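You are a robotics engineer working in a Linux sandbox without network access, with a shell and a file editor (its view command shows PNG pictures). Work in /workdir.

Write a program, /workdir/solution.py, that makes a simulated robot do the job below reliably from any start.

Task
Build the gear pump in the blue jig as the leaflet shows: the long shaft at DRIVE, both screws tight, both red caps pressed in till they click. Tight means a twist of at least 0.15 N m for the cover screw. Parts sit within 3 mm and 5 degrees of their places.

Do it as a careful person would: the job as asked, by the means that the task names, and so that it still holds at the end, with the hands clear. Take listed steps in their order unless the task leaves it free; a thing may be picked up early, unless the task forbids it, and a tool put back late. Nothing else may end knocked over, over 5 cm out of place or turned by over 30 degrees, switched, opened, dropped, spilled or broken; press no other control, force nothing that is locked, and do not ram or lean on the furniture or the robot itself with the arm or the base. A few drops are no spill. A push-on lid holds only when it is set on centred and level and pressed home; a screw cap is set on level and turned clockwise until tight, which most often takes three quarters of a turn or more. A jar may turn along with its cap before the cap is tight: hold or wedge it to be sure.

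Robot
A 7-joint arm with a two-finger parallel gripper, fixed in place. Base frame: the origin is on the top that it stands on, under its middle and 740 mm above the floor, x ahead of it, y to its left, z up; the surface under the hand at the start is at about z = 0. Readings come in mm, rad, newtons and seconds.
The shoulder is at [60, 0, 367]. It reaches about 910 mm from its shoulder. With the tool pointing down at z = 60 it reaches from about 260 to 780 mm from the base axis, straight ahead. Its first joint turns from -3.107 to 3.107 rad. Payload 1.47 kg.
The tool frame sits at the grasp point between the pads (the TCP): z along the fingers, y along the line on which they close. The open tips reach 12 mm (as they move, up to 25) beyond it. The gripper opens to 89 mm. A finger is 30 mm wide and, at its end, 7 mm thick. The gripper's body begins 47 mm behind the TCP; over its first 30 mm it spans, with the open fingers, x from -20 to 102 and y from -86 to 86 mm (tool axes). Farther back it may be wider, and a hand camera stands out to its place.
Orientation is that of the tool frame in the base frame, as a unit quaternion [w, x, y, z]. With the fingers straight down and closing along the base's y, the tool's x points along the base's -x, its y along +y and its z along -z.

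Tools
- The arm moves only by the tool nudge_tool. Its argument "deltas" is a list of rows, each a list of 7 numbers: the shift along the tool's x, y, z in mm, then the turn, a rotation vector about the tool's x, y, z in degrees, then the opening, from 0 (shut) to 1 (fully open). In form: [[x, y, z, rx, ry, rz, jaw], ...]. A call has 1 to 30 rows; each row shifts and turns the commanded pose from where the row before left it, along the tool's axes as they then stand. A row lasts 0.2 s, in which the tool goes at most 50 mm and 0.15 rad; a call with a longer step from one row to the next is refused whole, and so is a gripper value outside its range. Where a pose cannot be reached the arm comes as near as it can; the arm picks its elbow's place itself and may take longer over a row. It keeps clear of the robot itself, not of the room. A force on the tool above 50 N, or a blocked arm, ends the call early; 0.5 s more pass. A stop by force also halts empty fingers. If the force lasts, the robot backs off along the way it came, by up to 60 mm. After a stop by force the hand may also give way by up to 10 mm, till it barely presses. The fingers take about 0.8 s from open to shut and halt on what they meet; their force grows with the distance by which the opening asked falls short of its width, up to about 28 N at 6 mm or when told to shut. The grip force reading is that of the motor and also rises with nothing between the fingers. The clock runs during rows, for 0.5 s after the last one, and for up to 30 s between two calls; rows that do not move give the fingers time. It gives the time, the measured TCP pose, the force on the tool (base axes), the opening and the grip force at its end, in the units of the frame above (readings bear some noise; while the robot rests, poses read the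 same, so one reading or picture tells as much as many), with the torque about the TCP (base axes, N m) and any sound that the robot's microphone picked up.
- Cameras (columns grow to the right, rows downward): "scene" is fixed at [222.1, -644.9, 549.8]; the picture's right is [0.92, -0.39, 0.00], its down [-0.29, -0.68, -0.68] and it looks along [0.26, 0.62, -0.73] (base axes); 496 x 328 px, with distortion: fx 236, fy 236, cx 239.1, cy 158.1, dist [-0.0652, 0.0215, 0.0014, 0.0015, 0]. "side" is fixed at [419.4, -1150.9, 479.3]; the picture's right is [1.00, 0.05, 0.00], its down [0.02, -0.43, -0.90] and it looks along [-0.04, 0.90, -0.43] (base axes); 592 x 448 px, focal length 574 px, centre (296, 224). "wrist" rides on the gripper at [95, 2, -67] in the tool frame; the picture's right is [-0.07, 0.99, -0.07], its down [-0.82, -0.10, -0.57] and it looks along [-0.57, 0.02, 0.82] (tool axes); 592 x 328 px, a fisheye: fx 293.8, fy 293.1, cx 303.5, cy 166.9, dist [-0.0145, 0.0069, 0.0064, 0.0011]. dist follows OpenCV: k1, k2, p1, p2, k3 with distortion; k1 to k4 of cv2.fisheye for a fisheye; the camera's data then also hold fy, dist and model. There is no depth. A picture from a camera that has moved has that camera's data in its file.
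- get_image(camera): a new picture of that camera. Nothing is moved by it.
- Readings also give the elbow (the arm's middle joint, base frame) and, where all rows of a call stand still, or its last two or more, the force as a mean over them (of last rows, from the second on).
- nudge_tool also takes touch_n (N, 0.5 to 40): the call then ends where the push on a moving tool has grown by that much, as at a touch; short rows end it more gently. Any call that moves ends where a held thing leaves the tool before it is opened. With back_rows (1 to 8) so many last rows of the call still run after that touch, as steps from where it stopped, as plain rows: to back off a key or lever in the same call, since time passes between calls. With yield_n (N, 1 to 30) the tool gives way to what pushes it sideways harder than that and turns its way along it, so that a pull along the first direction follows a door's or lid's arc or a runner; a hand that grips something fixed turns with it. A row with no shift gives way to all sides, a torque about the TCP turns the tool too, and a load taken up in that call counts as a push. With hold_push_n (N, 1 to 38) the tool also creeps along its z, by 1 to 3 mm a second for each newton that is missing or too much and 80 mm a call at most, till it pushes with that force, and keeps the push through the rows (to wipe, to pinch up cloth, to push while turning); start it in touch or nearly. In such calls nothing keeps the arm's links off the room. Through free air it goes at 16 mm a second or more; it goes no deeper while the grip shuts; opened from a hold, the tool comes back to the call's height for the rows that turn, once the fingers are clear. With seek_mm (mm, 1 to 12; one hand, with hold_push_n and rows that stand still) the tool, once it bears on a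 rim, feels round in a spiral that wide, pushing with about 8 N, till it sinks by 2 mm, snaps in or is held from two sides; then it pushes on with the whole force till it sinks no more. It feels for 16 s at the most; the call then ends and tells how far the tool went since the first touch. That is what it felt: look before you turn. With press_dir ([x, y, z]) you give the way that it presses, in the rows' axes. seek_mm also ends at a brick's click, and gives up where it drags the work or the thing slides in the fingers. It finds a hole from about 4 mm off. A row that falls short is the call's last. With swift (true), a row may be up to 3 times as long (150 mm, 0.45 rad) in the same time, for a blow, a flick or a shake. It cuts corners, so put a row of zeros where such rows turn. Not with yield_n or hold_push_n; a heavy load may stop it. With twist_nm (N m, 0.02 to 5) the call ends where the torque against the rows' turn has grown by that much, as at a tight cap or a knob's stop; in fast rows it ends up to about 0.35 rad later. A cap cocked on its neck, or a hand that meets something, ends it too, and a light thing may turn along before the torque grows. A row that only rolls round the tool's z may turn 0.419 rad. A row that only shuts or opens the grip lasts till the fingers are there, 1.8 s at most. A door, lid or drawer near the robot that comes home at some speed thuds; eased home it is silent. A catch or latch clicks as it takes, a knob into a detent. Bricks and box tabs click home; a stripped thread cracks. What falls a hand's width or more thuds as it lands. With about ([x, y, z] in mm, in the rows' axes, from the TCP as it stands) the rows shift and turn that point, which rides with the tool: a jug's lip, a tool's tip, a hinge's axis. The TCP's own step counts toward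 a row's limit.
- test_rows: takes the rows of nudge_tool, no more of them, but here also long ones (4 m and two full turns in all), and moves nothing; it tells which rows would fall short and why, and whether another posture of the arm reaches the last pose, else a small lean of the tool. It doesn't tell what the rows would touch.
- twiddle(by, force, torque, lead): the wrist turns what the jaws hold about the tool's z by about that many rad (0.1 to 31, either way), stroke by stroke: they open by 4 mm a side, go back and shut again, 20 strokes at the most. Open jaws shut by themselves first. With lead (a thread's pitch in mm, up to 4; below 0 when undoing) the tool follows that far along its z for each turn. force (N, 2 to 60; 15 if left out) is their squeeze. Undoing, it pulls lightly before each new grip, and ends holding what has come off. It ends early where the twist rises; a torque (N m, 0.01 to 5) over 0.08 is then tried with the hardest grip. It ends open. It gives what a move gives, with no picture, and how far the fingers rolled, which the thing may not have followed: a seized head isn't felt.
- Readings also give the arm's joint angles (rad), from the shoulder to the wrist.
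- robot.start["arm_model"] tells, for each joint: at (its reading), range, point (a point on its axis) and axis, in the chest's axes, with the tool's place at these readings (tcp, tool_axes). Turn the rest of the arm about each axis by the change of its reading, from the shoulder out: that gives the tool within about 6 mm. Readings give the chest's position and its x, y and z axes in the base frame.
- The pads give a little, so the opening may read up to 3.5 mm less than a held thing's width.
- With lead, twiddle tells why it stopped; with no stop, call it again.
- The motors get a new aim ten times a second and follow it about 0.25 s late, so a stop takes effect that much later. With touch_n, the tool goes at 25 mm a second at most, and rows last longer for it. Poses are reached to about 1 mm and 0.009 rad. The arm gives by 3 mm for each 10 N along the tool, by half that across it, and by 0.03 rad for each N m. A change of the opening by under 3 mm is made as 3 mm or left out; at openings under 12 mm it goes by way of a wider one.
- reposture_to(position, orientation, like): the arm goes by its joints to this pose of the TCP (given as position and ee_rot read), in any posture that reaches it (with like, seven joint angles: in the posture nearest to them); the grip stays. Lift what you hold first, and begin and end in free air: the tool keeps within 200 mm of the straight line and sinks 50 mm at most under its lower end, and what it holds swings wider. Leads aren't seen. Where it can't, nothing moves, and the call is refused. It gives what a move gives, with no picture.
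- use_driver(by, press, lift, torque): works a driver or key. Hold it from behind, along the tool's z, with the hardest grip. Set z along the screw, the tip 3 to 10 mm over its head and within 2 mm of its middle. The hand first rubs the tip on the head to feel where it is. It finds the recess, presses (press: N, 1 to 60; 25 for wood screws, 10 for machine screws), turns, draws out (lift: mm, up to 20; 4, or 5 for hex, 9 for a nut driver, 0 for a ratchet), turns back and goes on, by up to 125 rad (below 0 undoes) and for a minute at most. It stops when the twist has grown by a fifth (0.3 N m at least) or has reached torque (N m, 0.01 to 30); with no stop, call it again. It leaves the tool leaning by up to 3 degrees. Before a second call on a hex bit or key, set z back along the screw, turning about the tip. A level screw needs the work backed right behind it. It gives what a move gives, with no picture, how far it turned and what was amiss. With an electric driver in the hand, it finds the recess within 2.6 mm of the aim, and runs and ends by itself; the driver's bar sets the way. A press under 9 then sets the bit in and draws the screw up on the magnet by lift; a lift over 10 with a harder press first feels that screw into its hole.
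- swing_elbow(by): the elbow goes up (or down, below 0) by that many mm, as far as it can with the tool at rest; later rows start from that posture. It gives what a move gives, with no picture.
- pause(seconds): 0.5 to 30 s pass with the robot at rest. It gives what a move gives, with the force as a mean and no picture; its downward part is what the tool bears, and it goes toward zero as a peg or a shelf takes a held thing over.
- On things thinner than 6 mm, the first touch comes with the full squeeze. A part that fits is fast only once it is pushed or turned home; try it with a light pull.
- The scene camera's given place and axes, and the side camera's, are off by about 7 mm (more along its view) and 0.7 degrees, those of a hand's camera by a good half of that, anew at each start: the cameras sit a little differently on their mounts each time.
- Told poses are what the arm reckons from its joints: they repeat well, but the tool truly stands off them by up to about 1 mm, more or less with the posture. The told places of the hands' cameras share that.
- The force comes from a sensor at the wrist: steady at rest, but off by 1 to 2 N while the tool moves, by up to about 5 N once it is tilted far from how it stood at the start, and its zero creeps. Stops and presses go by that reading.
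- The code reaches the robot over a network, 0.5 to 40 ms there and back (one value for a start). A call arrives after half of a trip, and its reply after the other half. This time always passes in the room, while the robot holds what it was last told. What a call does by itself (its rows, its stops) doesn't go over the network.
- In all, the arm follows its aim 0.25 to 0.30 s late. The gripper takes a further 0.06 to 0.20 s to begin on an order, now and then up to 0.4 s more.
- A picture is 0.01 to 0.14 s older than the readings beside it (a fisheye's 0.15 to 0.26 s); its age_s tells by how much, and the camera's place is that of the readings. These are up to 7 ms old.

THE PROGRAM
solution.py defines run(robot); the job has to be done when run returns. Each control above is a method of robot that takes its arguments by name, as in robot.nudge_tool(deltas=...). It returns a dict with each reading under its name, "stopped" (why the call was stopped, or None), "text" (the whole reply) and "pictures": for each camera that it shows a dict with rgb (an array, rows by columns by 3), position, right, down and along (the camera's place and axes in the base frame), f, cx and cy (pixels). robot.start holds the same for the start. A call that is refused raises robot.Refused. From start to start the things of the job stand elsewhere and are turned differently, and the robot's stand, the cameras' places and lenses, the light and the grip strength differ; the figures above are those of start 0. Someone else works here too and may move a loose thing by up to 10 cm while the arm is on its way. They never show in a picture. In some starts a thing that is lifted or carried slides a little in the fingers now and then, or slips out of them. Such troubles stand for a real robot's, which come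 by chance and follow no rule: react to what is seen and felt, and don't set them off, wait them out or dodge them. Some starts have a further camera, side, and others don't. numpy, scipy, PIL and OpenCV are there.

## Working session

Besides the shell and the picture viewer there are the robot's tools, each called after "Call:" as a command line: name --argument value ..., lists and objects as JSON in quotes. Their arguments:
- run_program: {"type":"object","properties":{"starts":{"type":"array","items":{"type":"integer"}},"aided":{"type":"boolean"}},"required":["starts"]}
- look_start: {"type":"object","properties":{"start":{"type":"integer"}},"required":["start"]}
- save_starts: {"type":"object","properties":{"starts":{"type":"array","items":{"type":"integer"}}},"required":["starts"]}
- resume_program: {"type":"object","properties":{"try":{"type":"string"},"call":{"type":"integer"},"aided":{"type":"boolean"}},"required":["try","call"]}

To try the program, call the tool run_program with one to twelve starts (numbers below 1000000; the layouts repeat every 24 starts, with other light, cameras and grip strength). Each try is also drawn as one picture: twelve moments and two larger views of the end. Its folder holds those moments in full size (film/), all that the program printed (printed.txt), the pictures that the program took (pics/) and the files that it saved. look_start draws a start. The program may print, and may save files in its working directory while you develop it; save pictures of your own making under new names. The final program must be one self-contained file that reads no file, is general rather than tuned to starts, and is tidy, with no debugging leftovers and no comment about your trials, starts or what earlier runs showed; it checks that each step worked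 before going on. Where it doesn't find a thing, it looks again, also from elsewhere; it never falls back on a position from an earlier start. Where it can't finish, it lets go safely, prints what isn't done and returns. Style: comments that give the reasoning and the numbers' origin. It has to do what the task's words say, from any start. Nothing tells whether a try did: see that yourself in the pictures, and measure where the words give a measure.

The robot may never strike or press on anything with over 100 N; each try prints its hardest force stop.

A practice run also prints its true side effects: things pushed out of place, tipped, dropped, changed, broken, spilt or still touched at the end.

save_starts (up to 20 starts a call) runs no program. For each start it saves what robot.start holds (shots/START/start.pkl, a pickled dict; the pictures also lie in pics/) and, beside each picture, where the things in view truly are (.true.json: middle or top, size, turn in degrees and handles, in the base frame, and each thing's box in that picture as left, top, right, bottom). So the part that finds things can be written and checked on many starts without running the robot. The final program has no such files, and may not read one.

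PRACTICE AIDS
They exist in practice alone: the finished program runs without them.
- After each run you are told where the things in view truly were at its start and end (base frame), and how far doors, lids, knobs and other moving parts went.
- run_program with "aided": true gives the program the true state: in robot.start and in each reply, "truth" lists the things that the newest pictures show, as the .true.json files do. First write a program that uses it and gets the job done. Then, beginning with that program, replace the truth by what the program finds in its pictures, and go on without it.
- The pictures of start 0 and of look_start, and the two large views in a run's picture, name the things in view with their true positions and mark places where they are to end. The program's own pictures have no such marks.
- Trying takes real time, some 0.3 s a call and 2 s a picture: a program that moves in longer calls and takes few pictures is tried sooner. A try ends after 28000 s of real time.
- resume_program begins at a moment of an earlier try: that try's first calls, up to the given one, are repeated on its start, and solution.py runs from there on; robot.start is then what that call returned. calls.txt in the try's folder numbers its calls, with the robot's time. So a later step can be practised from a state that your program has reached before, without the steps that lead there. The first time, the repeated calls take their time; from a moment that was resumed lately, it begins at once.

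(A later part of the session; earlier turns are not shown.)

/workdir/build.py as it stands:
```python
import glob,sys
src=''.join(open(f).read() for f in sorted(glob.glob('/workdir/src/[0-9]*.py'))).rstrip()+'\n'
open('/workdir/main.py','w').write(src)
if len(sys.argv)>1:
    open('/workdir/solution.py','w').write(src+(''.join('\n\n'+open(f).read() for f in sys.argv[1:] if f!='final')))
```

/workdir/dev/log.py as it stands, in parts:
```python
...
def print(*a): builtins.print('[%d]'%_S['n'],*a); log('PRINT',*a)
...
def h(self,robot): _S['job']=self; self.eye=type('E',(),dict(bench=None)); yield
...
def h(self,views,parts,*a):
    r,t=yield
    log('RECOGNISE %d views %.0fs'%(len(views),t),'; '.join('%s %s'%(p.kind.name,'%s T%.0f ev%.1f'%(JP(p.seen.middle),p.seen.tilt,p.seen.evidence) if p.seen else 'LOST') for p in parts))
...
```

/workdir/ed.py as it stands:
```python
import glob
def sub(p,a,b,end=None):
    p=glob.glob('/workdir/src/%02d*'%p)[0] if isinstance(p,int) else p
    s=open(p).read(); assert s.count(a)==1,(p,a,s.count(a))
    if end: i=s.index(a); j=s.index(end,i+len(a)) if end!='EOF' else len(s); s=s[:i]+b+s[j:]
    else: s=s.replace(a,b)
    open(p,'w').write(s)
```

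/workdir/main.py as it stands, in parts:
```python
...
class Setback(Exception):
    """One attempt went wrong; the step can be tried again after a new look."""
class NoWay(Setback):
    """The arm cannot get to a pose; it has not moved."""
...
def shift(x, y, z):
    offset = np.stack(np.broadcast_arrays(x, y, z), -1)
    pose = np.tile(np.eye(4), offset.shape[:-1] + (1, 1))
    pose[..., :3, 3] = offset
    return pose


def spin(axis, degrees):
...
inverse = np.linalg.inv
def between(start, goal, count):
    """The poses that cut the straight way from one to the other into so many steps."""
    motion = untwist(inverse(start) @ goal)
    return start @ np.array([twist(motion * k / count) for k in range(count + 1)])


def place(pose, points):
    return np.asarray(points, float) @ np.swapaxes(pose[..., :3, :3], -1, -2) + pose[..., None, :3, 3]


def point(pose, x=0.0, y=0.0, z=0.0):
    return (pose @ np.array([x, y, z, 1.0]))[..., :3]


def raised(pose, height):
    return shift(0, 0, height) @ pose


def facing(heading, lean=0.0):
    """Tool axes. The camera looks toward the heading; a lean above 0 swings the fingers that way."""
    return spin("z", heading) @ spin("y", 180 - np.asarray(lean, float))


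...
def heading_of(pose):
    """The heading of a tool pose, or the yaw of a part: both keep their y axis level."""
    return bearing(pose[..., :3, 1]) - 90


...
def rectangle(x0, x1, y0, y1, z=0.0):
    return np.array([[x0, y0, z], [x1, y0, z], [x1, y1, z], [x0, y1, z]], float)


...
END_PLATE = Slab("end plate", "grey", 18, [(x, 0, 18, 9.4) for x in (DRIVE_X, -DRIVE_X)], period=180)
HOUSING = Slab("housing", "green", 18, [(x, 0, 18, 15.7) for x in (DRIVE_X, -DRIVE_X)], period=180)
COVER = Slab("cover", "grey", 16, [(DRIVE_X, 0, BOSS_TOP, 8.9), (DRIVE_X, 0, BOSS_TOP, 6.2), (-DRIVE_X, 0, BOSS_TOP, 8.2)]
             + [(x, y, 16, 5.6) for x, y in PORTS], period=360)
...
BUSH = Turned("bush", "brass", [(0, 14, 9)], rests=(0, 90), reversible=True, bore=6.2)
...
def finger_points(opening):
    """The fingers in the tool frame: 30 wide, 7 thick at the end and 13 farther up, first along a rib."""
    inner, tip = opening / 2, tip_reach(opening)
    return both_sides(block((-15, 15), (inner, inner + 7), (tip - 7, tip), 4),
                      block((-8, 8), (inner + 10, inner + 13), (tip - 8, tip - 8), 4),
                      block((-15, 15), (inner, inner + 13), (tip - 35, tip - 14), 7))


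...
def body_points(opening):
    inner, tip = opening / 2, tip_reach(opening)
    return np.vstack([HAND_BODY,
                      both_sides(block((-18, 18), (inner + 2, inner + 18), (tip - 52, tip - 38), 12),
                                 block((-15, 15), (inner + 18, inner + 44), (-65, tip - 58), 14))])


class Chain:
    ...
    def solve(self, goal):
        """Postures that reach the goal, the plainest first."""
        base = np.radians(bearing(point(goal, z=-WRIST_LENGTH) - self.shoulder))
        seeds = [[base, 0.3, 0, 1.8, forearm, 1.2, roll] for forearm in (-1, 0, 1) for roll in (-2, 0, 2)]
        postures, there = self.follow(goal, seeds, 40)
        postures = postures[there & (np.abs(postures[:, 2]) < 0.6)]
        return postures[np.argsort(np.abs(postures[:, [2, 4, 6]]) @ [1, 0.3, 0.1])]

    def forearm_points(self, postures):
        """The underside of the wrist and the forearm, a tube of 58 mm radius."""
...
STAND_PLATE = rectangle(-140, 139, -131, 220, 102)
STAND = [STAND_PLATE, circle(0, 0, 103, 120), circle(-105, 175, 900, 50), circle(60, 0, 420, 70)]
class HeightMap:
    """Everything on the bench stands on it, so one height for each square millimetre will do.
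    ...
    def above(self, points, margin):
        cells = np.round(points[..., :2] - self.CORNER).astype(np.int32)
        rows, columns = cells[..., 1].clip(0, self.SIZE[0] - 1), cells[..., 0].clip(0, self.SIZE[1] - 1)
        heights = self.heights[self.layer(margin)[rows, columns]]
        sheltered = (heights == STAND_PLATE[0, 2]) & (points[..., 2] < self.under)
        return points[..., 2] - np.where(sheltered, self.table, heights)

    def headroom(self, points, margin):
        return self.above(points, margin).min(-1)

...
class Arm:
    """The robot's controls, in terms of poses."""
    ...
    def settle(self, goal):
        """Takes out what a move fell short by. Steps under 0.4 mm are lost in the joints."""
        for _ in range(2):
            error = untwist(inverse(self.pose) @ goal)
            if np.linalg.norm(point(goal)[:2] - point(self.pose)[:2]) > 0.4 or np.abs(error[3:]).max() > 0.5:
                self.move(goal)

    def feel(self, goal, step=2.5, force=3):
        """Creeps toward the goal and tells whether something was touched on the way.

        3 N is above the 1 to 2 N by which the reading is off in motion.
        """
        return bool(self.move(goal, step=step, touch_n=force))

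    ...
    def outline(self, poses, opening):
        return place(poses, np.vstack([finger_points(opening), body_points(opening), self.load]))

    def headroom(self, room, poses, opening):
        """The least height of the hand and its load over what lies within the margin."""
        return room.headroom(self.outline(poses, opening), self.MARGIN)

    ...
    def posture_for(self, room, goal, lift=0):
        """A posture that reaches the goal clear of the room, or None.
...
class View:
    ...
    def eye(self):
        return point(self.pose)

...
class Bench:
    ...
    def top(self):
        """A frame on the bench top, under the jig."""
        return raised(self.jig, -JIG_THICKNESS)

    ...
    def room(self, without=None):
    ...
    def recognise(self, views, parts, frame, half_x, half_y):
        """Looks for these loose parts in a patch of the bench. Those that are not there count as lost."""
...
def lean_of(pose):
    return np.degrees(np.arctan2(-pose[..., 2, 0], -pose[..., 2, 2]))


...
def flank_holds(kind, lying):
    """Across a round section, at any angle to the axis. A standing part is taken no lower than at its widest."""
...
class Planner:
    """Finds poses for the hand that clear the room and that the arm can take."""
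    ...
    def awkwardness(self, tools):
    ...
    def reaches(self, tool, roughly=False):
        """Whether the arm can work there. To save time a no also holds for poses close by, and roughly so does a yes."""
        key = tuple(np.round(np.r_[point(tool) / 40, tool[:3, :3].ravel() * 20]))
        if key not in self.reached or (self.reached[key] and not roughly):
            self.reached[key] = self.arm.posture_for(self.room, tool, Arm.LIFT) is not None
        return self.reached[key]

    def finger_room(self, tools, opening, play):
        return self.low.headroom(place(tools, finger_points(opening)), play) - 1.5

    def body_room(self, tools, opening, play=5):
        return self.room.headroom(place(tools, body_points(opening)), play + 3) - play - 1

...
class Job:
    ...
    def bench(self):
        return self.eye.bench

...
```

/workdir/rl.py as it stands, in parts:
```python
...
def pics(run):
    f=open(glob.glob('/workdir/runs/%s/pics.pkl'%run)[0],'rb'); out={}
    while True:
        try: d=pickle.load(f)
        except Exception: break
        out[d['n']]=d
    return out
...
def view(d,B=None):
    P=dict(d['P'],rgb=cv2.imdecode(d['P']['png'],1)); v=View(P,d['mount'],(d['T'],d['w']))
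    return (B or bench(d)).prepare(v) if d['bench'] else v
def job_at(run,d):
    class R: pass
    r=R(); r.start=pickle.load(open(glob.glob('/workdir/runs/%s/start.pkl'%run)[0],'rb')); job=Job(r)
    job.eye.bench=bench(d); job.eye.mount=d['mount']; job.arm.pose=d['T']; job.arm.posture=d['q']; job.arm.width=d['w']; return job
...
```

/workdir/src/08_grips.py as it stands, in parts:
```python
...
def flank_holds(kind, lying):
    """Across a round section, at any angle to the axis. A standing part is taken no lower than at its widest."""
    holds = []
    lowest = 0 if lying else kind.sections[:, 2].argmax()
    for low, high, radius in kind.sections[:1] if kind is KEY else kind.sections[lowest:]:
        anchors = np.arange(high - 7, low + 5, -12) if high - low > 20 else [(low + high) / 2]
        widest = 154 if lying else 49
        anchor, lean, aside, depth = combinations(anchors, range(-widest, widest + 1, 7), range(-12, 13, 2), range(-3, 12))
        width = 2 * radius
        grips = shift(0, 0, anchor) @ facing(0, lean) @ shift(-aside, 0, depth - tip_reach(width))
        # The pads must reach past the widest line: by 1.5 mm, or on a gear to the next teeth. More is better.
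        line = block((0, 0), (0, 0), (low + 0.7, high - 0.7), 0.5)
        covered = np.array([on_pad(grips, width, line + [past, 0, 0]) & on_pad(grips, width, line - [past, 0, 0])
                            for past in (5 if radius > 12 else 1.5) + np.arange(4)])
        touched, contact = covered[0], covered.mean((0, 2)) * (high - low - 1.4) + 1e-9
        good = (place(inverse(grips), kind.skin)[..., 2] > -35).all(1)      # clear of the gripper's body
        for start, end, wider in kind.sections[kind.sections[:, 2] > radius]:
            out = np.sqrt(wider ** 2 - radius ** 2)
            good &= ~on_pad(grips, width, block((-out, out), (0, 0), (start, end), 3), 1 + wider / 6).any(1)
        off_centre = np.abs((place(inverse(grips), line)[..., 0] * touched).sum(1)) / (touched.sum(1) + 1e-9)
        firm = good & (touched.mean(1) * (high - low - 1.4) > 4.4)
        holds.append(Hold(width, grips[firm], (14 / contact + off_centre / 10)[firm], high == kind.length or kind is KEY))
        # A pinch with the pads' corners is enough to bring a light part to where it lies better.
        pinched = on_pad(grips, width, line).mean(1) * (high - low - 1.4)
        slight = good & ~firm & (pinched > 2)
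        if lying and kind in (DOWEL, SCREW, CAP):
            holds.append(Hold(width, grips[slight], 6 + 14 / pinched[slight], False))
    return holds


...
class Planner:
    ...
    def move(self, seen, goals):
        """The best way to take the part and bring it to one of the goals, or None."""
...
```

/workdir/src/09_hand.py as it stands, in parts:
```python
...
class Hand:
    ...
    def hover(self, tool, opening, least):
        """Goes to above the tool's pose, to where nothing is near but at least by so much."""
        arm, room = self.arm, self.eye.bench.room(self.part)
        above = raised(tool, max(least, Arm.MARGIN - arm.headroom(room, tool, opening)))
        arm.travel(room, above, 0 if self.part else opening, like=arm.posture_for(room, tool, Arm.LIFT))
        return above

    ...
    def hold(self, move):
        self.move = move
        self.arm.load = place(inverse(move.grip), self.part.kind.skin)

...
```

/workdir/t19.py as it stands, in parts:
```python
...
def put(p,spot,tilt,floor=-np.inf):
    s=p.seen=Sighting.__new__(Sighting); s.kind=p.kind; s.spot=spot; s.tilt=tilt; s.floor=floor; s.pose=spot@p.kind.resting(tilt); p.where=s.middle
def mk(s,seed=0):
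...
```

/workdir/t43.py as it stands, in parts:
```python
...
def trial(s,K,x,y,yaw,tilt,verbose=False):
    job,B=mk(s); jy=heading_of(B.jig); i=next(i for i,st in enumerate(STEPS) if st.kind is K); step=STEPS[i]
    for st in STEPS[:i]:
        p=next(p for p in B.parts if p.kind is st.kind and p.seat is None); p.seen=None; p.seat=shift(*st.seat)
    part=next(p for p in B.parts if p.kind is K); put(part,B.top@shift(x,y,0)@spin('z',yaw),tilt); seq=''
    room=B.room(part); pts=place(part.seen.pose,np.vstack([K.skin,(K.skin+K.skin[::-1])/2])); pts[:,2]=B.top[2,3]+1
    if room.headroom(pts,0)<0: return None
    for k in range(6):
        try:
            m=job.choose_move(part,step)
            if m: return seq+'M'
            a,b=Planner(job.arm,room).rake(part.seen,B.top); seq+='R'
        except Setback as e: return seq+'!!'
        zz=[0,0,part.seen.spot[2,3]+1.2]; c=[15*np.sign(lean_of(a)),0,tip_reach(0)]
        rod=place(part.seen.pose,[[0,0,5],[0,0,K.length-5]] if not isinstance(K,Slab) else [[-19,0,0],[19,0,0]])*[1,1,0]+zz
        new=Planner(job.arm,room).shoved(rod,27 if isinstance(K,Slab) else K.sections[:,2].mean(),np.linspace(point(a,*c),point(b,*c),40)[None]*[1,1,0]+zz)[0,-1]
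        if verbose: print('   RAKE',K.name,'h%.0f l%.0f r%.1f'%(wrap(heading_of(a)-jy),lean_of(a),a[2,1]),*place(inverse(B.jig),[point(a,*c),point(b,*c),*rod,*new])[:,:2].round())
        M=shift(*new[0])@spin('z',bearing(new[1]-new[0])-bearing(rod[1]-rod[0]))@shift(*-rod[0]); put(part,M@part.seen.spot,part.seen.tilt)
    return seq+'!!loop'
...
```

View /workdir/v/a.png

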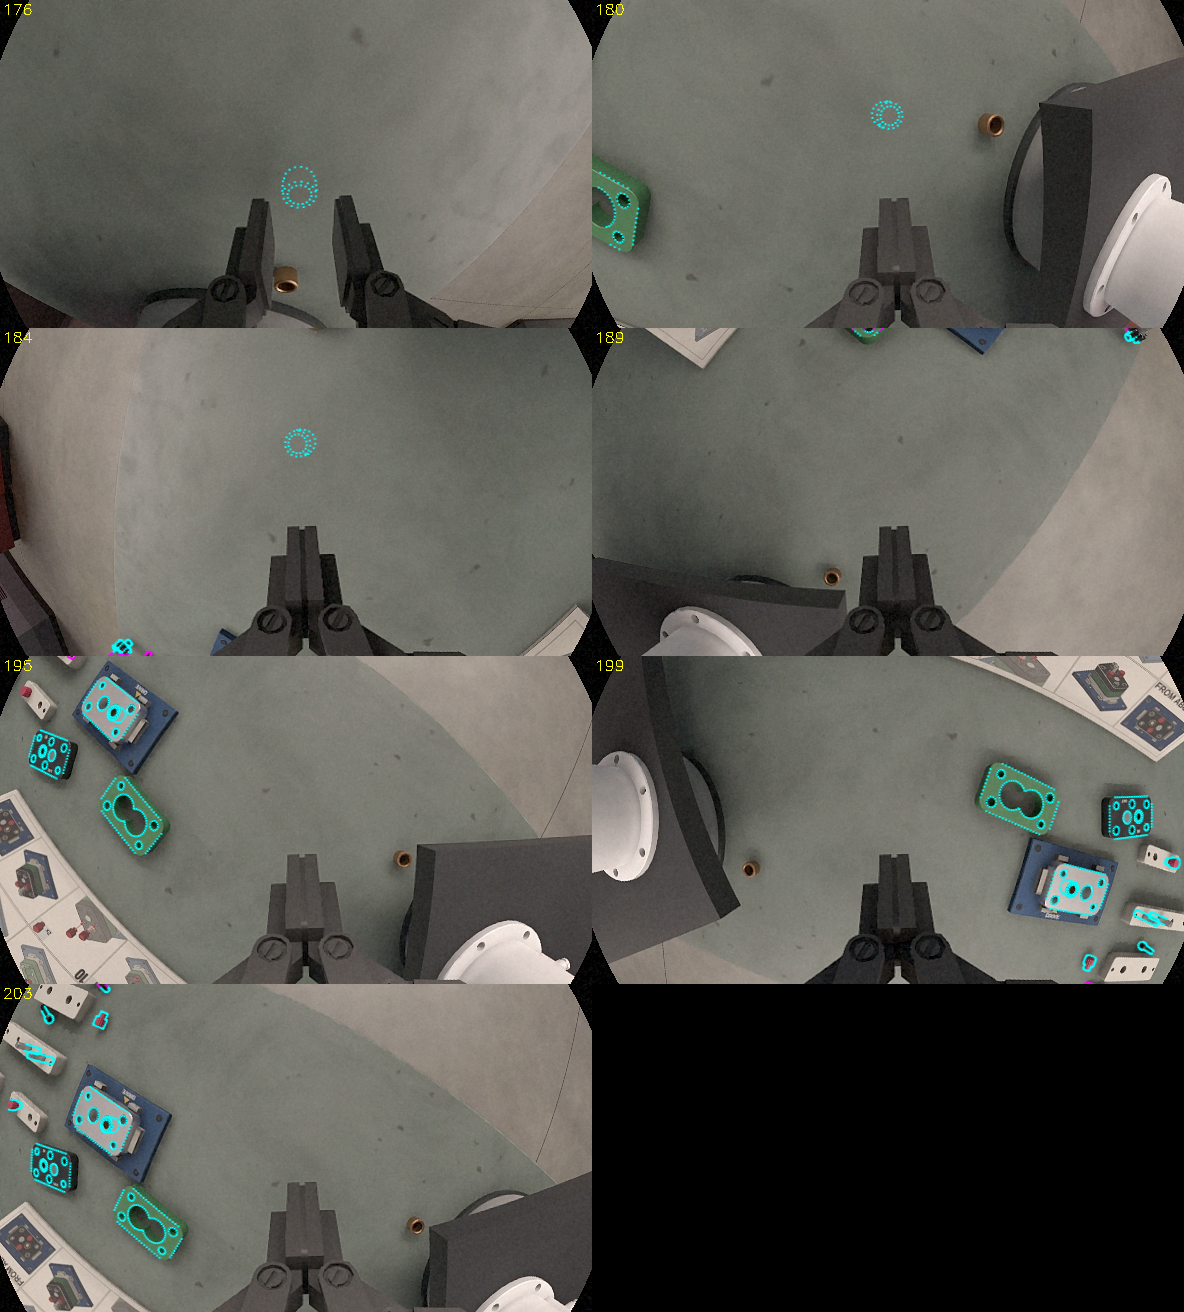

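```bash
cd /workdir && sed -n 62,100p src/09_hand.py; cat src/05_search.py
```

```text
            arm.snags.append(tool)
            if width < 1:
                bench.misses.append(part.seen)
            raise Setback(f"the jaws shut to {width:.1f} mm instead of {move.width:.1f}")
        self.part, part.seen = part, None
        self.driver = Driver(arm, grip) if part.kind is KEY and depth > 0 else None
        self.hold(move._replace(grip=grip))
        lifted = raised(arm.pose, max(20, depth + 8))
        arm.move(lifted, way_out @ lifted, step=7)

    def way_out(self, points):
        """The level shift that brings these points well out from under the stand's plate; mostly none."""
        shifts = shift(*(np.arange(0, 100, 5)[:, None] * unit(points.mean(0) * [1, 1, 0])).T)
        return shifts[np.argmax(HeightMap(-100, STAND).headroom(place(shifts, points), 2 * Arm.MARGIN) > 0)]

    def rake(self, part, start, stop):
        """Shoves the part along the bench with the shut fingers."""
        arm = self.arm
        way_in, way_out = (self.way_out(place(tool, finger_points(0))) for tool in (start, stop))
        arm.settle(inverse(way_in) @ self.hover(way_in @ start, 0, 25))
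        arm.feel(raised(start, -3.5), step=4)
        if arm.height > start[2, 3] + 1:
            arm.snags.append(start)
            arm.move(raised(arm.pose, 20), way_in @ raised(arm.pose, 20))
            raise Setback("the fingers met something on their way down")
        arm.move(raised(arm.pose, 1.5))
        arm.feel(raised(stop, arm.height - stop[2, 3]), step=4, force=6)
        arm.move(raised(arm.pose, 20), way_out @ raised(arm.pose, 20), step=10)
        part.seen, part.where = None, part.where + 0.7 * (point(stop) - point(start))

    def hold(self, move):
        self.move = move
        self.arm.load = place(inverse(move.grip), self.part.kind.skin)

    def check_still_there(self, part):
        """A last look from just above the grip. It is a poor angle, so it is not heeded twice in a row."""
        view, seen = self.eye.picture(), part.seen
        hidden = self.eye.bench.room(part).hides(seen.middle + circle(0, 0, 0, 4, 6), view.eye).any()
        again = Sighting([view.tinted(part.kind.material)], part.kind, seen.spot, seen.tilt)
# ---------------------------------------------------------------------------------------------
# Finding the leaflet and the parts
# ---------------------------------------------------------------------------------------------

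LEAFLET = place(spin("x", 62), rectangle(-211, 211, 0, 297))        # an A3 sheet that leans back


def find_leaflet(views, table):
    """The leaflet's pose behind the jig: where an A3 outline is brighter inside than outside."""
    rim = np.vstack([stretch(a, b, 25) for a, b in zip(LEAFLET, np.roll(LEAFLET, -1, 0))])
    inward = np.cross(point(spin("x", 62), z=1), unit(rim[:, 3:]))
    best = table
    for steps, band in (((range(-300, 400, 14), range(70, 380, 10), range(-36, 37, 3)), 9),
                        ((range(-12, 13, 2), range(-9, 10), np.arange(-3, 3.1, 0.5)), 3)):
        x, y, yaw = combinations(*steps)
        poses = best @ shift(x, y, 0) @ spin("z", yaw)
        gain, count = 0, 0
        for view, chunk in itertools.product(views, np.array_split(np.arange(len(rim)), 18)):
            inner, outer = (view.project(place(poses, (rim[:, :3] + k * band * inward)[chunk])) for k in (1, -1))
            red = np.ascontiguousarray(view.colour[..., 0])
            seen = view.shows(inner) & view.shows(outer)
            gain = gain + (np.clip((view.sample(red, inner) - view.sample(red, outer)) / 0.3, -1, 1) * seen).sum(1)
            count = count + seen.sum(1)
        # An outline that is mostly out of sight must not win on a few points.
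        score = gain / (count + 20)
        best = poses[score.argmax()]
    return best, score.max()


class Plan:
    """A patch of the bench seen from straight above, merged from several views, at any height."""
    CELL = 1.5
    PAD = 50        # cells all round, so that a part near the border can be laid over the maps

    def __init__(self, views, frame, half_x, half_y):
        self.views, self.frame = views, frame
        self.xs, self.ys = (np.arange(-half, half, self.CELL) for half in (half_x, half_y))
        self.levels = {}

    def level(self, height):
        """Maps, 0 to 255, of the edges in eight directions and of the materials at that height."""
        height = 5 * round(height / 5)
        if height not in self.levels:
            frame = raised(self.frame, height)
            sums, total = defaultdict(int), 1e-4
            for view in self.views:
                colour, *layers, seen = view.plan([view.colour, *view.materials.values()], frame, self.xs, self.ys)
                colour = np.dstack([colour, np.float32(0.3 / 255) * layers[list(view.materials).index("steel")]])
                x, y, z = point(inverse(frame), *view.eye)
                # Outlines keep their shape only when seen steeply, so those views count most.
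                weight = (z * z / (z * z + (self.xs - x) ** 2 + (self.ys[:, None] - y) ** 2)) ** 4
                weight = (weight * cv2.erode(seen.astype(np.uint8), None)).astype(np.float32)
                dx, dy = (cv2.Sobel(colour, -1, *order, scale=0.25) for order in ((1, 0), (0, 1)))
                xx, xy, yy = ((a * b).mean(2) for a, b in ((dx, dx), (dx, dy), (dy, dy)))
                for name, layer in zip(view.materials, layers):
                    sums[name] += weight * layer
                for k in range(8):
                    across = (yy - xx) * np.cos(k * np.pi / 4).item() - 2 * xy * np.sin(k * np.pi / 4).item()
                    sums[k] += 255 * weight * cv2.dilate(np.maximum(across, 0) / (xx + yy + 0.1 ** 2), np.ones((2, 2)))
                total += weight
            self.levels[height] = {key: np.pad((image / total).astype(np.uint8), self.PAD) for key, image in sums.items()}
        return self.levels[height]

    def match(self, points, keys):
        """For each cell, the mean of the named maps at these offsets from it."""
        total = np.zeros((len(self.ys), len(self.xs)), np.uint16)
        for (x, y, z), key in zip(points, keys):
            row, column = self.PAD + round(y / self.CELL), self.PAD + round(x / self.CELL)
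            total += self.level(z)[key][row:row + len(self.ys), column:column + len(self.xs)]
        return total / np.float32(255 * len(points))

    def search(self, kind, tilt, free, count):
        """The likeliest poses of such a part at rest on the free cells, the best first."""
        rest = kind.resting(tilt)
        eye = point(inverse(rest), z=1000)
        edges = kind.edges(eye)
        edges = edges[apparent_lengths(edges, eye) > 0.7 * np.linalg.norm(edges[:, 3:], axis=1)]
        edges = edges[::1 + len(edges) // 120]
        yaws = kind.yaws(tilt)
        scores = np.zeros((len(yaws), *free.shape), np.uint8)
        for k, pose in enumerate(spin("z", yaws) @ rest):
            score = self.match(place(pose, edges[:, :3]), np.round(bearing(edges[:, 3:] @ pose[:3, :3].T) / 22.5) % 8)
            for name, points in kind.swatches(eye).items():
                score *= ramp(self.match(place(pose, points), [name] * len(points)), 0, 0.7)
            scores[k] = 255 * score * free
        for _ in range(count):
            # At each of the best places, the three best ways round are passed on.
            _, row, column = np.unravel_index(scores.argmax(), scores.shape)
            top, left = max(row - 8, 0), max(column - 8, 0)
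            near = scores[:, top:row + 9, left:column + 9]
            for _ in range(3):
                k, row, column = np.unravel_index(near.argmax(), near.shape)
                if near[k, row, column] > 30:
                    yield self.frame @ shift(self.xs[left + column], self.ys[top + row], 0) @ spin("z", yaws[k])
                near[np.abs(wrap(yaws - yaws[k])) < min(30, yaws[-1] / 4 + 1)] = 0
            near[:] = 0


class Sighting:
    """A part fitted to some views. Values: x, y, z and yaw from a spot on its support, and its tilt.

    What lies below the floor is hidden in a hole.
    """

    def __init__(self, views, kind, spot, tilt=0, floor=-np.inf, reaches=(4, 2.5, 1.5)):
        self.kind, self.spot, self.floor = kind, spot, floor
        # A lying gear may be propped on something or hang over an edge, so its tilt is left open.
        spread = [3, 3, 0.1, 10, 2 if tilt and isinstance(kind, Gear) else 0.01]
        values, _ = fit_edges(views, self, [0, 0, 0, 0, tilt], spread, reaches)
        self.fitted = self.poses(values, views[0])[0]
        outline, colour, length = rate(views, self, self.fitted)
        self.quality = outline * colour
        # Each view is off by up to a millimetre, which the fit takes up as a false height.
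        # So the part is slid along the line of sight, back onto its support.
        ray = sum(unit(point(self.fitted, z=kind.length / 2) - view.eye) for view in views) @ spot[:3, :3]
        self.spot = spot @ shift(*values[:3] - ray * values[2] / ray[2]) @ spin("z", values[3])
        self.tilt = values[4]
        self.pose = self.spot @ kind.resting(self.tilt)
        # Clutter alone reaches a quality of about 0.2; of two good fits the larger explains more.
        self.evidence = (self.quality - 0.2) * np.sqrt(length)

    def poses(self, values, view):
        return self.spot @ shift(*values[:3]) @ spin("z", values[3]) @ self.kind.resting(values[4]), view.pose

    def edges(self, pose, view):
        edges = self.kind.edges(point(inverse(pose), *view.eye))
        return edges[place(pose, edges[:, :3])[:, 2] > self.floor]

    @property
    def middle(self):
        return point(self.pose, z=self.kind.length / 2)

    def overlaps(self, other):
        """No two parts can bring their axes within 8 mm, and no two gears their teeth within 24."""
        if isinstance(self.kind, Gear) and isinstance(other.kind, Gear):
            if np.linalg.norm((point(self.pose, z=21) - point(other.pose, z=21))[:2]) < 22:
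                return True
        mine, theirs = (place(s.pose, block((0, 0), (0, 0), (4, s.kind.length - 4), 4))[:, :2] for s in (self, other))
        return np.linalg.norm(mine[:, None] - theirs, axis=2).min() < (7 if self.kind is SCREW else 10)


def rate(views, model, pose):
    """How much of the part's outline and of its colour the views bear out, and the length of outline seen."""
    found, length, fits = 0, 1e-9, {}
    for view in views:
        eye = point(inverse(pose), *view.eye)
        edges = model.edges(pose, view)
        pixels, normals = view.trace(pose, edges)
        lengths = apparent_lengths(edges, eye) * view.shows(pixels)
        found, length = found + lengths @ view.support(pixels, normals), length + lengths.sum()
        for name, points in model.kind.swatches(eye).items():
            pixels = view.project(place(pose, points))
            fits.setdefault(name, []).extend(view.sample(view.materials[name], pixels)[view.shows(pixels)] / 255)
    colour = np.prod([ramp(sum(values) / (len(values) + 1), 0.15, 0.6) for values in fits.values()])
    return found / length, colour, length / len(views)


def nearest_views(views, target, count=3):
    """The views from nearest by that show the target, without those from much farther off."""
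    showing = [view for view in views if view.shows(view.project(target + circle(0, 0, 0, 8, 6))).mean() > 0.4]
    showing.sort(key=lambda view: np.linalg.norm(view.eye - target))
    return [view for view in showing[:count]
            if np.linalg.norm(view.eye - target) < 1.3 * np.linalg.norm(showing[0].eye - target)]
```

```bash
cd /workdir && cat > /tmp/e.py <<'EOF'
from ed import sub
sub(3,'''STAND_PLATE = rectangle(-140, 139, -131, 220, 102)
''','''STAND_PLATE = rectangle(-140, 139, -131, 220, 102)
OVERHANG = 70
''')
sub(3,'''# The robot's own stand, as measured in pictures: a plate that overhangs its round foot from 70 mm
# up, a post on it and the arm's first link.''','''# The robot's own stand, as measured in pictures: a plate, the height from which it overhangs its
# round foot, a post on it and the arm's first link.''')
sub(3,'''    def above(self, points, margin):
''','''    def above(self, points, margin, under=-np.inf):
''')
sub(3,'(points[..., 2] < self.under)','(points[..., 2] < max(self.under, under))')
sub(3,'        return self.headroom(rays, 0) < 0','        return self.above(rays, 0, OVERHANG).min(-1) < 0')
sub(6,'np.stack([x, y, 0 * x], -1)), 2)) < 1','np.stack([x, y, 0 * x], -1)), 2, OVERHANG)) < 1')
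sub(7,'cells[room.above(cells, 5) > 0]','cells[room.above(cells, 5, OVERHANG) > 0]')
EOF
PYTHONPATH=. python3 /tmp/e.py; python3 build.py; cat > t45.py <<'EOF'
from t43 import *
D=pics('041_start41'); job=job_at('041_start41',D[184]); B=job.bench
part=next(p for p in B.parts if p.kind is BUSH and p.seat is None); c=part.where
vs=[view(D[n],B) for n in (180,184)]
B.recognise(vs,[part],shift(*c[:2],B.top[2,3]),100,100); print(part.seen and (part.seen.middle,part.seen.evidence))
vs=[view(D[n],B) for n in (180,184,189,195,199,203)]
B.recognise(vs,[part],shift(*c[:2],B.top[2,3]),170,170); print(part.seen and (part.seen.middle,part.seen.evidence))
job,B=mk(17)
for K,tilt in ((BUSH,0),(HOUSING,0),(COVER,0),(END_PLATE,0),(BUSH,90)):
  for p in ((123,-103),(135,-60),(150,-30),(100,-120),(60,-135),(140,-135),(160,-100)):
    x,y,_=point(inverse(B.jig),*p,0); t=time.time(); print(K.name,tilt,p,trial(17,K,x,y,30,tilt,True),'%.0fs'%(time.time()-t),flush=True)
EOF
sed -i 's/if room.headroom(pts,0)<0: return None/if room.above(pts,0,70).min()<0: return None/' t43.py; timeout 570 python3 t45.py
```

```text
(array([ 123., -104.,   -0.]), np.float64(5.415833212680546))
(array([ 123., -104.,   -0.]), np.float64(5.408743384575537))
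bush 0 (123, -103) !! 13s
bush 0 (135, -60) !! 9s
   RAKE bush h92 l-40 r0.5 [-405.  -17.] [-405.   82.] [-407.    2.] [-407.    2.] [-407.   95.] [-407.   95.]
bush 0 (150, -30) RM 22s
bush 0 (100, -120) !! 13s
bush 0 (60, -135) M 6s
bush 0 (140, -135) M 8s
bush 0 (160, -100) M 8s
housing 0 (123, -103) None 0s
housing 0 (135, -60) None 0s
housing 0 (150, -30) None 0s
housing 0 (100, -120) None 0s
housing 0 (60, -135) None 0s
housing 0 (140, -135) M 0s
housing 0 (160, -100) M 0s
cover 0 (123, -103) None 0s
cover 0 (135, -60) None 0s
cover 0 (150, -30) None 0s
cover 0 (100, -120) None 0s
cover 0 (60, -135) None 0s
cover 0 (140, -135) M 0s
cover 0 (160, -100) M 0s
end plate 0 (123, -103) None 0s
end plate 0 (135, -60) None 0s
end plate 0 (150, -30) None 0s
end plate 0 (100, -120) None 0s
end plate 0 (60, -135) None 0s
end plate 0 (140, -135) M 0s
end plate 0 (160, -100) None 0s
bush 90 (123, -103) !! 10s
   RAKE bush h72 l-55 r0.5 [-389.  -49.] [-423.   46.] [-401.  -32.] [-398.  -30.] [-426.   58.] [-423.   61.]
bush 90 (135, -60) RM 12s
   RAKE bush h92 l-40 r0.5 [-404.  -19.] [-404.   82.] [-409.    1.] [-405.    3.] [-408.   97.] [-405.   95.]
bush 90 (150, -30) RM 19s
bush 90 (100, -120) !! 10s
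   RAKE bush h-178 l30 r-0.5 [-436. -163.] [-347.  -88.] [-412. -137.] [-409. -135.] [-336.  -82.] [-332.  -82.]
bush 90 (60, -135) RM 15s
bush 90 (140, -135) M 6s
bush 90 (160, -100) M 4s
```

```bash
cd /workdir && sed -i 's/widest = 154 if lying else 49/widest = 154 if lying else 70 if kind is BUSH else 49/' src/08_grips.py && python3 build.py && cat t22.py && cat > t45.py <<'EOF'
from t43 import *
job,B=mk(17)
for K,tilt in ((BUSH,0),):
  for p in ((123,-103),(135,-60),(150,-30),(100,-120),(115,-100)):
    x,y,_=point(inverse(B.jig),*p,0); t=time.time(); print(K.name,tilt,p,trial(17,K,x,y,30,tilt,True),'%.0fs'%(time.time()-t),flush=True)
EOF
python3 t45.py
```

```text
from t19 import *
from collections import Counter
def why(job,part,goals,most=400):
    B=job.bench; jy=heading_of(B.jig); P=Planner(job.arm,B.room(part)); C=Counter(); seen=set()
    for number,pose,grip,w,o in P.picks(part.seen,goals):
        if number in seen: continue
        seen.add(number); a=pose@grip; key='w%.0f pick l%.0f place l%.0f'%(w,lean_of(a),lean_of(goals.poses[0]@grip))
        if not P.reaches(a): C[key+' pick unreachable']+=1; continue
        tools=goals.poses@grip; ok=np.isfinite(P.awkwardness(tools)); f=ok&(P.finger_room(tools,w+7,1.6)>=-goals.short); b=f&(P.body_room(tools,w+7,1.6)>=-goals.short)
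        C[key+(' awk' if not ok.any() else ' finger' if not f.any() else ' body' if not b.any() else ' OK' if any(P.reaches(t) for t in tools[b]) else ' unreachable')]+=1
        if len(seen)>most: break
    for k in sorted(C): print('   ',k,C[k])
if __name__=='__main__':
    job,B=mk(2); jy=heading_of(B.jig)
    for step in STEPS[:6]:
        p=next(p for p in B.parts if p.kind is step.kind and p.seat is None); p.seen=None; p.seat=shift(*step.seat)
    part=next(p for p in B.parts if p.kind is DRIVE_GEAR)
    put(part,B.top@shift(-28,-119,0)@spin('z',-22),115)
    print('seat'); why(job,part,job.seat_goals(STEPS[6]),4000)
    print('up'); why(job,part,job.resting_goals(DRIVE_GEAR,np.eye(4)),4000)
bush 0 (123, -103) !! 13s
bush 0 (135, -60) !! 10s
   RAKE bush h92 l-40 r0.5 [-405.  -17.] [-405.   82.] [-407.    2.] [-407.    2.] [-407.   95.] [-407.   95.]
bush 0 (150, -30) RM 24s
bush 0 (100, -120) !! 14s
bush 0 (115, -100) !! 13s
```

```bash
cd /workdir && cat > t46.py <<'EOF'
from t43 import *
job,B=mk(17); part=next(p for p in B.parts if p.kind is BUSH)
put(part,shift(123,-103,B.top[2,3]),0); P=Planner(job.arm,B.room(part)); h=flank_holds(BUSH,False)[0]; print(B.top[2,3])
tools=(part.seen.pose@spin('z',np.arange(0,360,9))[:,None]@h.grips).reshape(-1,4,4)
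L=np.round(lean_of(tools)); aw=P.awkwardness(tools); f=P.finger_room(tools,21.2,1.6); b=P.body_room(tools,21.2,1.6)
for l in np.unique(L):
    m=(L==l)&np.isfinite(aw)
    if m.any():
        k=np.flatnonzero(m)[np.argmax(np.minimum(f[m],b[m]))]
        bp=body_points(21.2); ab=P.room.above(place(tools[k],bp),4.6)
        print(l,m.sum(),(f[m]>=0).sum(),(b[m]>=0).sum(),'best f %.0f b %.0f h%.0f'%(f[k],b[k],heading_of(tools[k])),bp[ab.argmin()],point(tools[k],*bp[ab.argmin()]),P.reaches(tools[k]))
EOF
python3 t46.py
```

```text
bash: 30649 Killed                     python3 t46.py
```

```bash
cd /workdir && cat > t46.py <<'EOF'
from t43 import *
job,B=mk(17); part=next(p for p in B.parts if p.kind is BUSH)
put(part,shift(123,-103,B.top[2,3]),0); P=Planner(job.arm,B.room(part)); h=flank_holds(BUSH,False)[0]; print(B.top[2,3],len(h.grips))
L=np.round(lean_of(h.grips))
for l in np.unique(L):
    tools=(part.seen.pose@spin('z',np.arange(0,360,18))[:,None]@h.grips[L==l]).reshape(-1,4,4); tools=tools[np.isfinite(P.awkwardness(tools))]
    if len(tools):
        f=P.finger_room(tools,21.2,1.6); b=P.body_room(tools,21.2,1.6); k=np.argmax(np.minimum(f,0)*10+np.minimum(b,0))
        bp=body_points(21.2); ab=P.room.above(place(tools[k],bp),4.6)
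        print(l,len(tools),(f>=0).sum(),(b>=0).sum(),'best f %.0f b %.0f h%.0f'%(f[k],b[k],heading_of(tools[k])),bp[ab.argmin()],point(tools[k],*bp[ab.argmin()]),P.reaches(tools[k]))
EOF
python3 t46.py
```

```text
-7.0 2746
-70.0 2480 236 2 best f 3 b 0 h0 [-27. -38. -47.] [ 194. -140.   10.] False
-63.0 2480 119 3 best f -3 b 3 h0 [-27. -38. -47.] [ 195. -140.   13.] False
-56.0 2480 0 7 best f -1 b -63 h0 [ 18.  13. -13.] [138. -90.  42.] False
-49.0 2660 0 0 best f -1 b -72 h0 [  6.  13. -13.] [137. -90.  33.] False
-42.0 2680 0 0 best f -2 b -70 h0 [  6.  13. -13.] [140. -90.  34.] False
-35.0 2660 0 0 best f -2 b -69 h0 [  6.  13. -13.] [135. -90.  35.] False
-28.0 2880 0 0 best f -1 b -68 h0 [  6.  13. -13.] [136. -90.  36.] False
-21.0 2580 120 0 best f 0 b -68 h0 [  6.  13. -13.] [133. -90.  37.] False
-14.0 2600 520 0 best f 1 b -68 h0 [  6.  13. -13.] [132. -90.  37.] False
-7.0 2640 1120 0 best f 4 b -305 h0 [ 37.  52. -90.] [108. -51. 118.] False
0.0 2640 1540 0 best f 6 b -67 h-234 [-18.  13. -13.] [ 108. -104.   38.] False
7.0 2640 1120 0 best f 4 b -68 h-198 [  6.  13. -13.] [ 135. -120.   36.] False
14.0 2600 520 0 best f 1 b -68 h-180 [ -6.  13. -13.] [ 132. -116.   37.] False
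21.0 2580 120 0 best f 0 b -68 h-180 [ -6.  13. -13.] [ 133. -116.   37.] False
28.0 2880 0 0 best f -1 b -68 h-180 [ -6.  13. -13.] [ 136. -116.   36.] False
35.0 2660 0 0 best f -2 b -69 h-180 [ -6.  13. -13.] [ 135. -116.   35.] False
```

```bash
cd /workdir && cat > t46.py <<'EOF'
from t43 import *
np.set_printoptions(precision=2)
job,B=mk(17); part=next(p for p in B.parts if p.kind is BUSH); arm=job.arm; room=B.room(part)
print(arm.chain.low,arm.chain.high)
for l in (-63,-49,-35):
  for h in (30,0,-30,-60,-90,-120):
    t=shift(135,-103,10)@facing(h,l); q=arm.chain.solve(t)
    print(l,h,q[:1], q.size and room.headroom(arm.chain.forearm_points(q[0]),0), arm.posture_for(room,t,70) is not None)
EOF
python3 t46.py
```

```text
[-3.05 -2.02 -3.05 -0.05 -3.05 -1.66 -3.05] [3.05 2.06 3.05 3.16 3.05 3.11 3.05]
-63 30 [[-0.1   0.77  0.01  2.59 -0.7   0.93 -2.97]] [82.43] False
-63 0 [] 0 False
-63 -30 [] 0 False
-63 -60 [] 0 False
-63 -90 [] 0 False
-63 -120 [] 0 False
-49 30 [[-0.23  0.6  -0.01  2.76 -0.93  0.7  -2.91]] [117.04] False
-49 0 [] 0 False
-49 -30 [] 0 False
-49 -60 [] 0 False
-49 -90 [] 0 False
-49 -120 [] 0 False
-35 30 [[-0.47  0.47 -0.01  2.89 -1.32  0.52 -2.77]] [141.8] False
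-35 0 [[-0.64  0.46 -0.02  2.85 -0.84  0.48 -2.93]] [142.78] False
-35 -30 [] 0 False
-35 -60 [] 0 False
-35 -90 [[-1.09  0.46 -0.03  2.83  0.59  0.49  2.97]] [142.99] False
-35 -120 [[-1.31  0.47  0.01  2.86  1.03  0.49  2.87]] [81.47] False
```

```bash
cd /workdir && cp -r src v/src_bak6 && cat > /tmp/e.py <<'EOF'
from ed import sub
sub(8,'room.obstacles, under=38)','room.obstacles, under=OVERHANG - 13)')
sub(8,'return self.room.headroom(place(tools, body_points(opening)), play + 3) - play - 1','return self.room.above(place(tools, body_points(opening)), play + 3, self.low.under).min(-1) - play - 1')
sub(8,'(0, 17, -17, 32, -32)):','(0, 17, -17, 32, -32, 45, -45)):')
sub(8,'154 if lying else 70 if kind is BUSH else 49','154 if lying else 49')
EOF
PYTHONPATH=. python3 /tmp/e.py; python3 build.py; python3 t45.py
```

```text
   RAKE bush h52 l-55 r0.3 [-395.  -59.] [-320. -122.] [-382.  -72.] [-382.  -72.] [-311. -133.] [-311. -133.]
bush 0 (123, -103) RM 18s
   RAKE bush h72 l-55 r0.5 [-398.  -50.] [-398.   49.] [-400.  -31.] [-400.  -31.] [-395.   62.] [-395.   62.]
bush 0 (135, -60) RM 21s
   RAKE bush h-106 l30 r-0.7 [-413.  -16.] [-379.   77.] [-407.    2.] [-407.    2.] [-375.   90.] [-375.   90.]
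bush 0 (150, -30) RM 27s
bush 0 (100, -120) !! 17s
bush 0 (115, -100) !! 15s
```

```bash
cd /workdir && sed -i 's/under=OVERHANG - 13)/under=OVERHANG - 23)/' src/08_grips.py; python3 build.py; python3 t45.py
```

```text
bush 0 (123, -103) !! 17s
   RAKE bush h90 l-40 r0.7 [-394.  -49.] [-412.   48.] [-400.  -31.] [-400.  -31.] [-410.   61.] [-410.   61.]
bush 0 (135, -60) RM 20s
   RAKE bush h92 l-25 r0.7 [-412.  -16.] [-378.   77.] [-407.    2.] [-407.    2.] [-375.   90.] [-375.   90.]
bush 0 (150, -30) RM 28s
bush 0 (100, -120) !! 17s
bush 0 (115, -100) !! 15s
```

```bash
cd /workdir && sed -i 's/under=OVERHANG - 23)/under=OVERHANG - 13)/' src/08_grips.py && cat > /tmp/e.py <<'EOF'
from ed import sub
sub(9,'''        way_out = self.way_out(np.vstack([place(tool, finger_points(move.opening)), place(move.pose, part.kind.skin)]))
        arm.settle(inverse(way_out) @ self.hover(way_out @ tool, move.opening, 25))
''','''        lift, aside = self.approach(tool, move.opening, place(move.pose, part.kind.skin))
''')
sub(9,'''        if blocked:
            arm.snags.append(move.pose @ move.grip)
''','''        if blocked:
            arm.snags.append(move.pose @ move.grip)
            self.withdraw(lift, aside)
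''')
sub(9,'''            arm.snags.append(tool)
            if width < 1:''','''            arm.snags.append(tool)
            self.withdraw(lift, aside)
            if width < 1:''')
sub(9,'''        lifted = raised(arm.pose, max(20, depth + 8))
''','''        self.withdraw(max(lift, depth + 8), aside)

    def way_out(self, points):
        """A lift and a level shift, mostly none, that bring these points well out from under the stand's plate."""
        room, stand = self.eye.bench.room(), HeightMap(-100, STAND)
        points = points[points[:, 2] < STAND_PLATE[0, 2]]
        for distance, lift, heading in itertools.product(range(0, 120, 10), (25, 6), range(0, 360, 15)):
            aside = shift(*point(spin("z", heading), distance))
            if stand.headroom(place(aside, points), 1.5 * Arm.MARGIN if distance else 3) > 0:
                way = place(raised(between(np.eye(4), aside, 20), lift), points)
                if not distance or (room.above(way, 1.6, OVERHANG - 4) > 0)[:, room.above(way[0], 1.6, np.inf) > 0].all():
                    return lift, aside
        raise NoWay("the hand cannot get under the stand's plate")

    def approach(self, tool, opening, others=np.zeros((0, 3))):
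        """Brings the empty hand to just above the pose. Returns the way out for it and for the other points."""
        self.arm.snags.append(tool)
        lift, aside = self.way_out(np.vstack([self.arm.outline(tool, opening), others]))
        self.arm.snags.pop()
        above = self.hover(aside @ tool, opening, 25)
        if point(aside).any():
            above = raised(tool, lift)
            self.arm.move(aside @ above, above, step=10)
        self.arm.settle(above)
        return lift, aside

    def withdraw(self, lift, aside):
        lifted = raised(self.arm.pose, lift)
        self.arm.move(lifted, aside @ lifted, step=7)

    def rake(self, part, start, stop):
        """Shoves the part along the bench with the shut fingers."""
        arm = self.arm
        way_out = self.approach(start, 0)
        arm.feel(raised(start, -3.5), step=4)
        if arm.height > start[2, 3] + 1:
            arm.snags.append(start)
            self.withdraw(*way_out)
            raise Setback("the fingers met something on their way down")
        arm.move(raised(arm.pose, 1.5))
        arm.feel(raised(stop, arm.height - stop[2, 3]), step=4, force=6)
        part.seen, part.where = None, part.where + 0.7 * (point(stop) - point(start))
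        self.withdraw(*self.way_out(arm.outline(arm.pose, 0)))

''','    def hold(self')
EOF
cat ed.py; PYTHONPATH=. python3 /tmp/e.py; sed -n 28,125p src/09_hand.py
```

```text
import glob
def sub(p,a,b,end=None):
    p=glob.glob('/workdir/src/%02d*'%p)[0] if isinstance(p,int) else p
    s=open(p).read(); assert s.count(a)==1,(p,a,s.count(a))
    if end: i=s.index(a); j=s.index(end,i+len(a)) if end!='EOF' else len(s); s=s[:i]+b+s[j:]
    else: s=s.replace(a,b)
    open(p,'w').write(s)
    def hover(self, tool, opening, least):
        """Goes to above the tool's pose, to where nothing is near but at least by so much."""
        arm, room = self.arm, self.eye.bench.room(self.part)
        above = raised(tool, max(least, Arm.MARGIN - arm.headroom(room, tool, opening)))
        arm.travel(room, above, 0 if self.part else opening, like=arm.posture_for(room, tool, Arm.LIFT))
        return above

    def take(self, part, move):
        arm, bench = self.arm, self.eye.bench
        tool = move.pose @ move.grip
        lift, aside = self.approach(tool, move.opening, place(move.pose, part.kind.skin))
        depth = part.seen.floor - move.pose[2, 3]       # in its hole, if it stands in one
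        if depth < 0:
            self.check_still_there(part)
        # Where the tips must all but touch the bench top, they feel for it first.
        gap = place(tool, finger_points(move.opening))[:, 2].min() - bench.top[2, 3]
        if gap < 2.5:
            touched = arm.feel(raised(tool, -gap - 2.5), step=4)
            blocked = arm.height > tool[2, 3] - gap + 2
            if not blocked:
                arm.move(raised(arm.pose, gap if touched else gap + 1))
        else:
            blocked = arm.feel(tool, step=5) and arm.height > tool[2, 3] + 1.5
            tool = raised(tool, arm.height - tool[2, 3])
        if blocked:
            arm.snags.append(move.pose @ move.grip)
            self.withdraw(lift, aside)
            raise Setback("the fingers met something on their way down")
        grip = inverse(raised(move.pose, arm.height - tool[2, 3])) @ arm.pose
        arm.jaws(0)
        # The pads give by up to 3.5 mm.
        if not move.width - 3.5 < arm.width < move.width + 1.5:
            width = arm.width
            arm.jaws(move.opening)
            arm.snags.append(tool)
            self.withdraw(lift, aside)
            if width < 1:
                bench.misses.append(part.seen)
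            raise Setback(f"the jaws shut to {width:.1f} mm instead of {move.width:.1f}")
        self.part, part.seen = part, None
        self.driver = Driver(arm, grip) if part.kind is KEY and depth > 0 else None
        self.hold(move._replace(grip=grip))
        self.withdraw(max(lift, depth + 8), aside)

    def way_out(self, points):
        """A lift and a level shift, mostly none, that bring these points well out from under the stand's plate."""
        room, stand = self.eye.bench.room(), HeightMap(-100, STAND)
        points = points[points[:, 2] < STAND_PLATE[0, 2]]
        for distance, lift, heading in itertools.product(range(0, 120, 10), (25, 6), range(0, 360, 15)):
            aside = shift(*point(spin("z", heading), distance))
            if stand.headroom(place(aside, points), 1.5 * Arm.MARGIN if distance else 3) > 0:
                way = place(raised(between(np.eye(4), aside, 20), lift), points)
                if not distance or (room.above(way, 1.6, OVERHANG - 4) > 0)[:, room.above(way[0], 1.6, np.inf) > 0].all():
                    return lift, aside
        raise NoWay("the hand cannot get under the stand's plate")

    def approach(self, tool, opening, others=np.zeros((0, 3))):
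        """Brings the empty hand to just above the pose. Returns the way out for it and for the other points."""
        self.arm.snags.append(tool)
        lift, aside = self.way_out(np.vstack([self.arm.outline(tool, opening), others]))
        self.arm.snags.pop()
        above = self.hover(aside @ tool, opening, 25)
        if point(aside).any():
            above = raised(tool, lift)
            self.arm.move(aside @ above, above, step=10)
        self.arm.settle(above)
        return lift, aside

    def withdraw(self, lift, aside):
        lifted = raised(self.arm.pose, lift)
        self.arm.move(lifted, aside @ lifted, step=7)

    def rake(self, part, start, stop):
        """Shoves the part along the bench with the shut fingers."""
        arm = self.arm
        way_out = self.approach(start, 0)
        arm.feel(raised(start, -3.5), step=4)
        if arm.height > start[2, 3] + 1:
            arm.snags.append(start)
            self.withdraw(*way_out)
            raise Setback("the fingers met something on their way down")
        arm.move(raised(arm.pose, 1.5))
        arm.feel(raised(stop, arm.height - stop[2, 3]), step=4, force=6)
        part.seen, part.where = None, part.where + 0.7 * (point(stop) - point(start))
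        self.withdraw(*self.way_out(arm.outline(arm.pose, 0)))

    def hold(self, move):
        self.move = move
        self.arm.load = place(inverse(move.grip), self.part.kind.skin)

    def check_still_there(self, part):
        """A last look from just above the grip. It is a poor angle, so it is not heeded twice in a row."""
        view, seen = self.eye.picture(), part.seen
        hidden = self.eye.bench.room(part).hides(seen.middle + circle(0, 0, 0, 4, 6), view.eye).any()
        again = Sighting([view.tinted(part.kind.material)], part.kind, seen.spot, seen.tilt)
        gone = again.quality < 0.25 or np.linalg.norm(again.middle - seen.middle) > 3
        part.doubted = gone and not part.doubted and not hidden
        if part.doubted:
```

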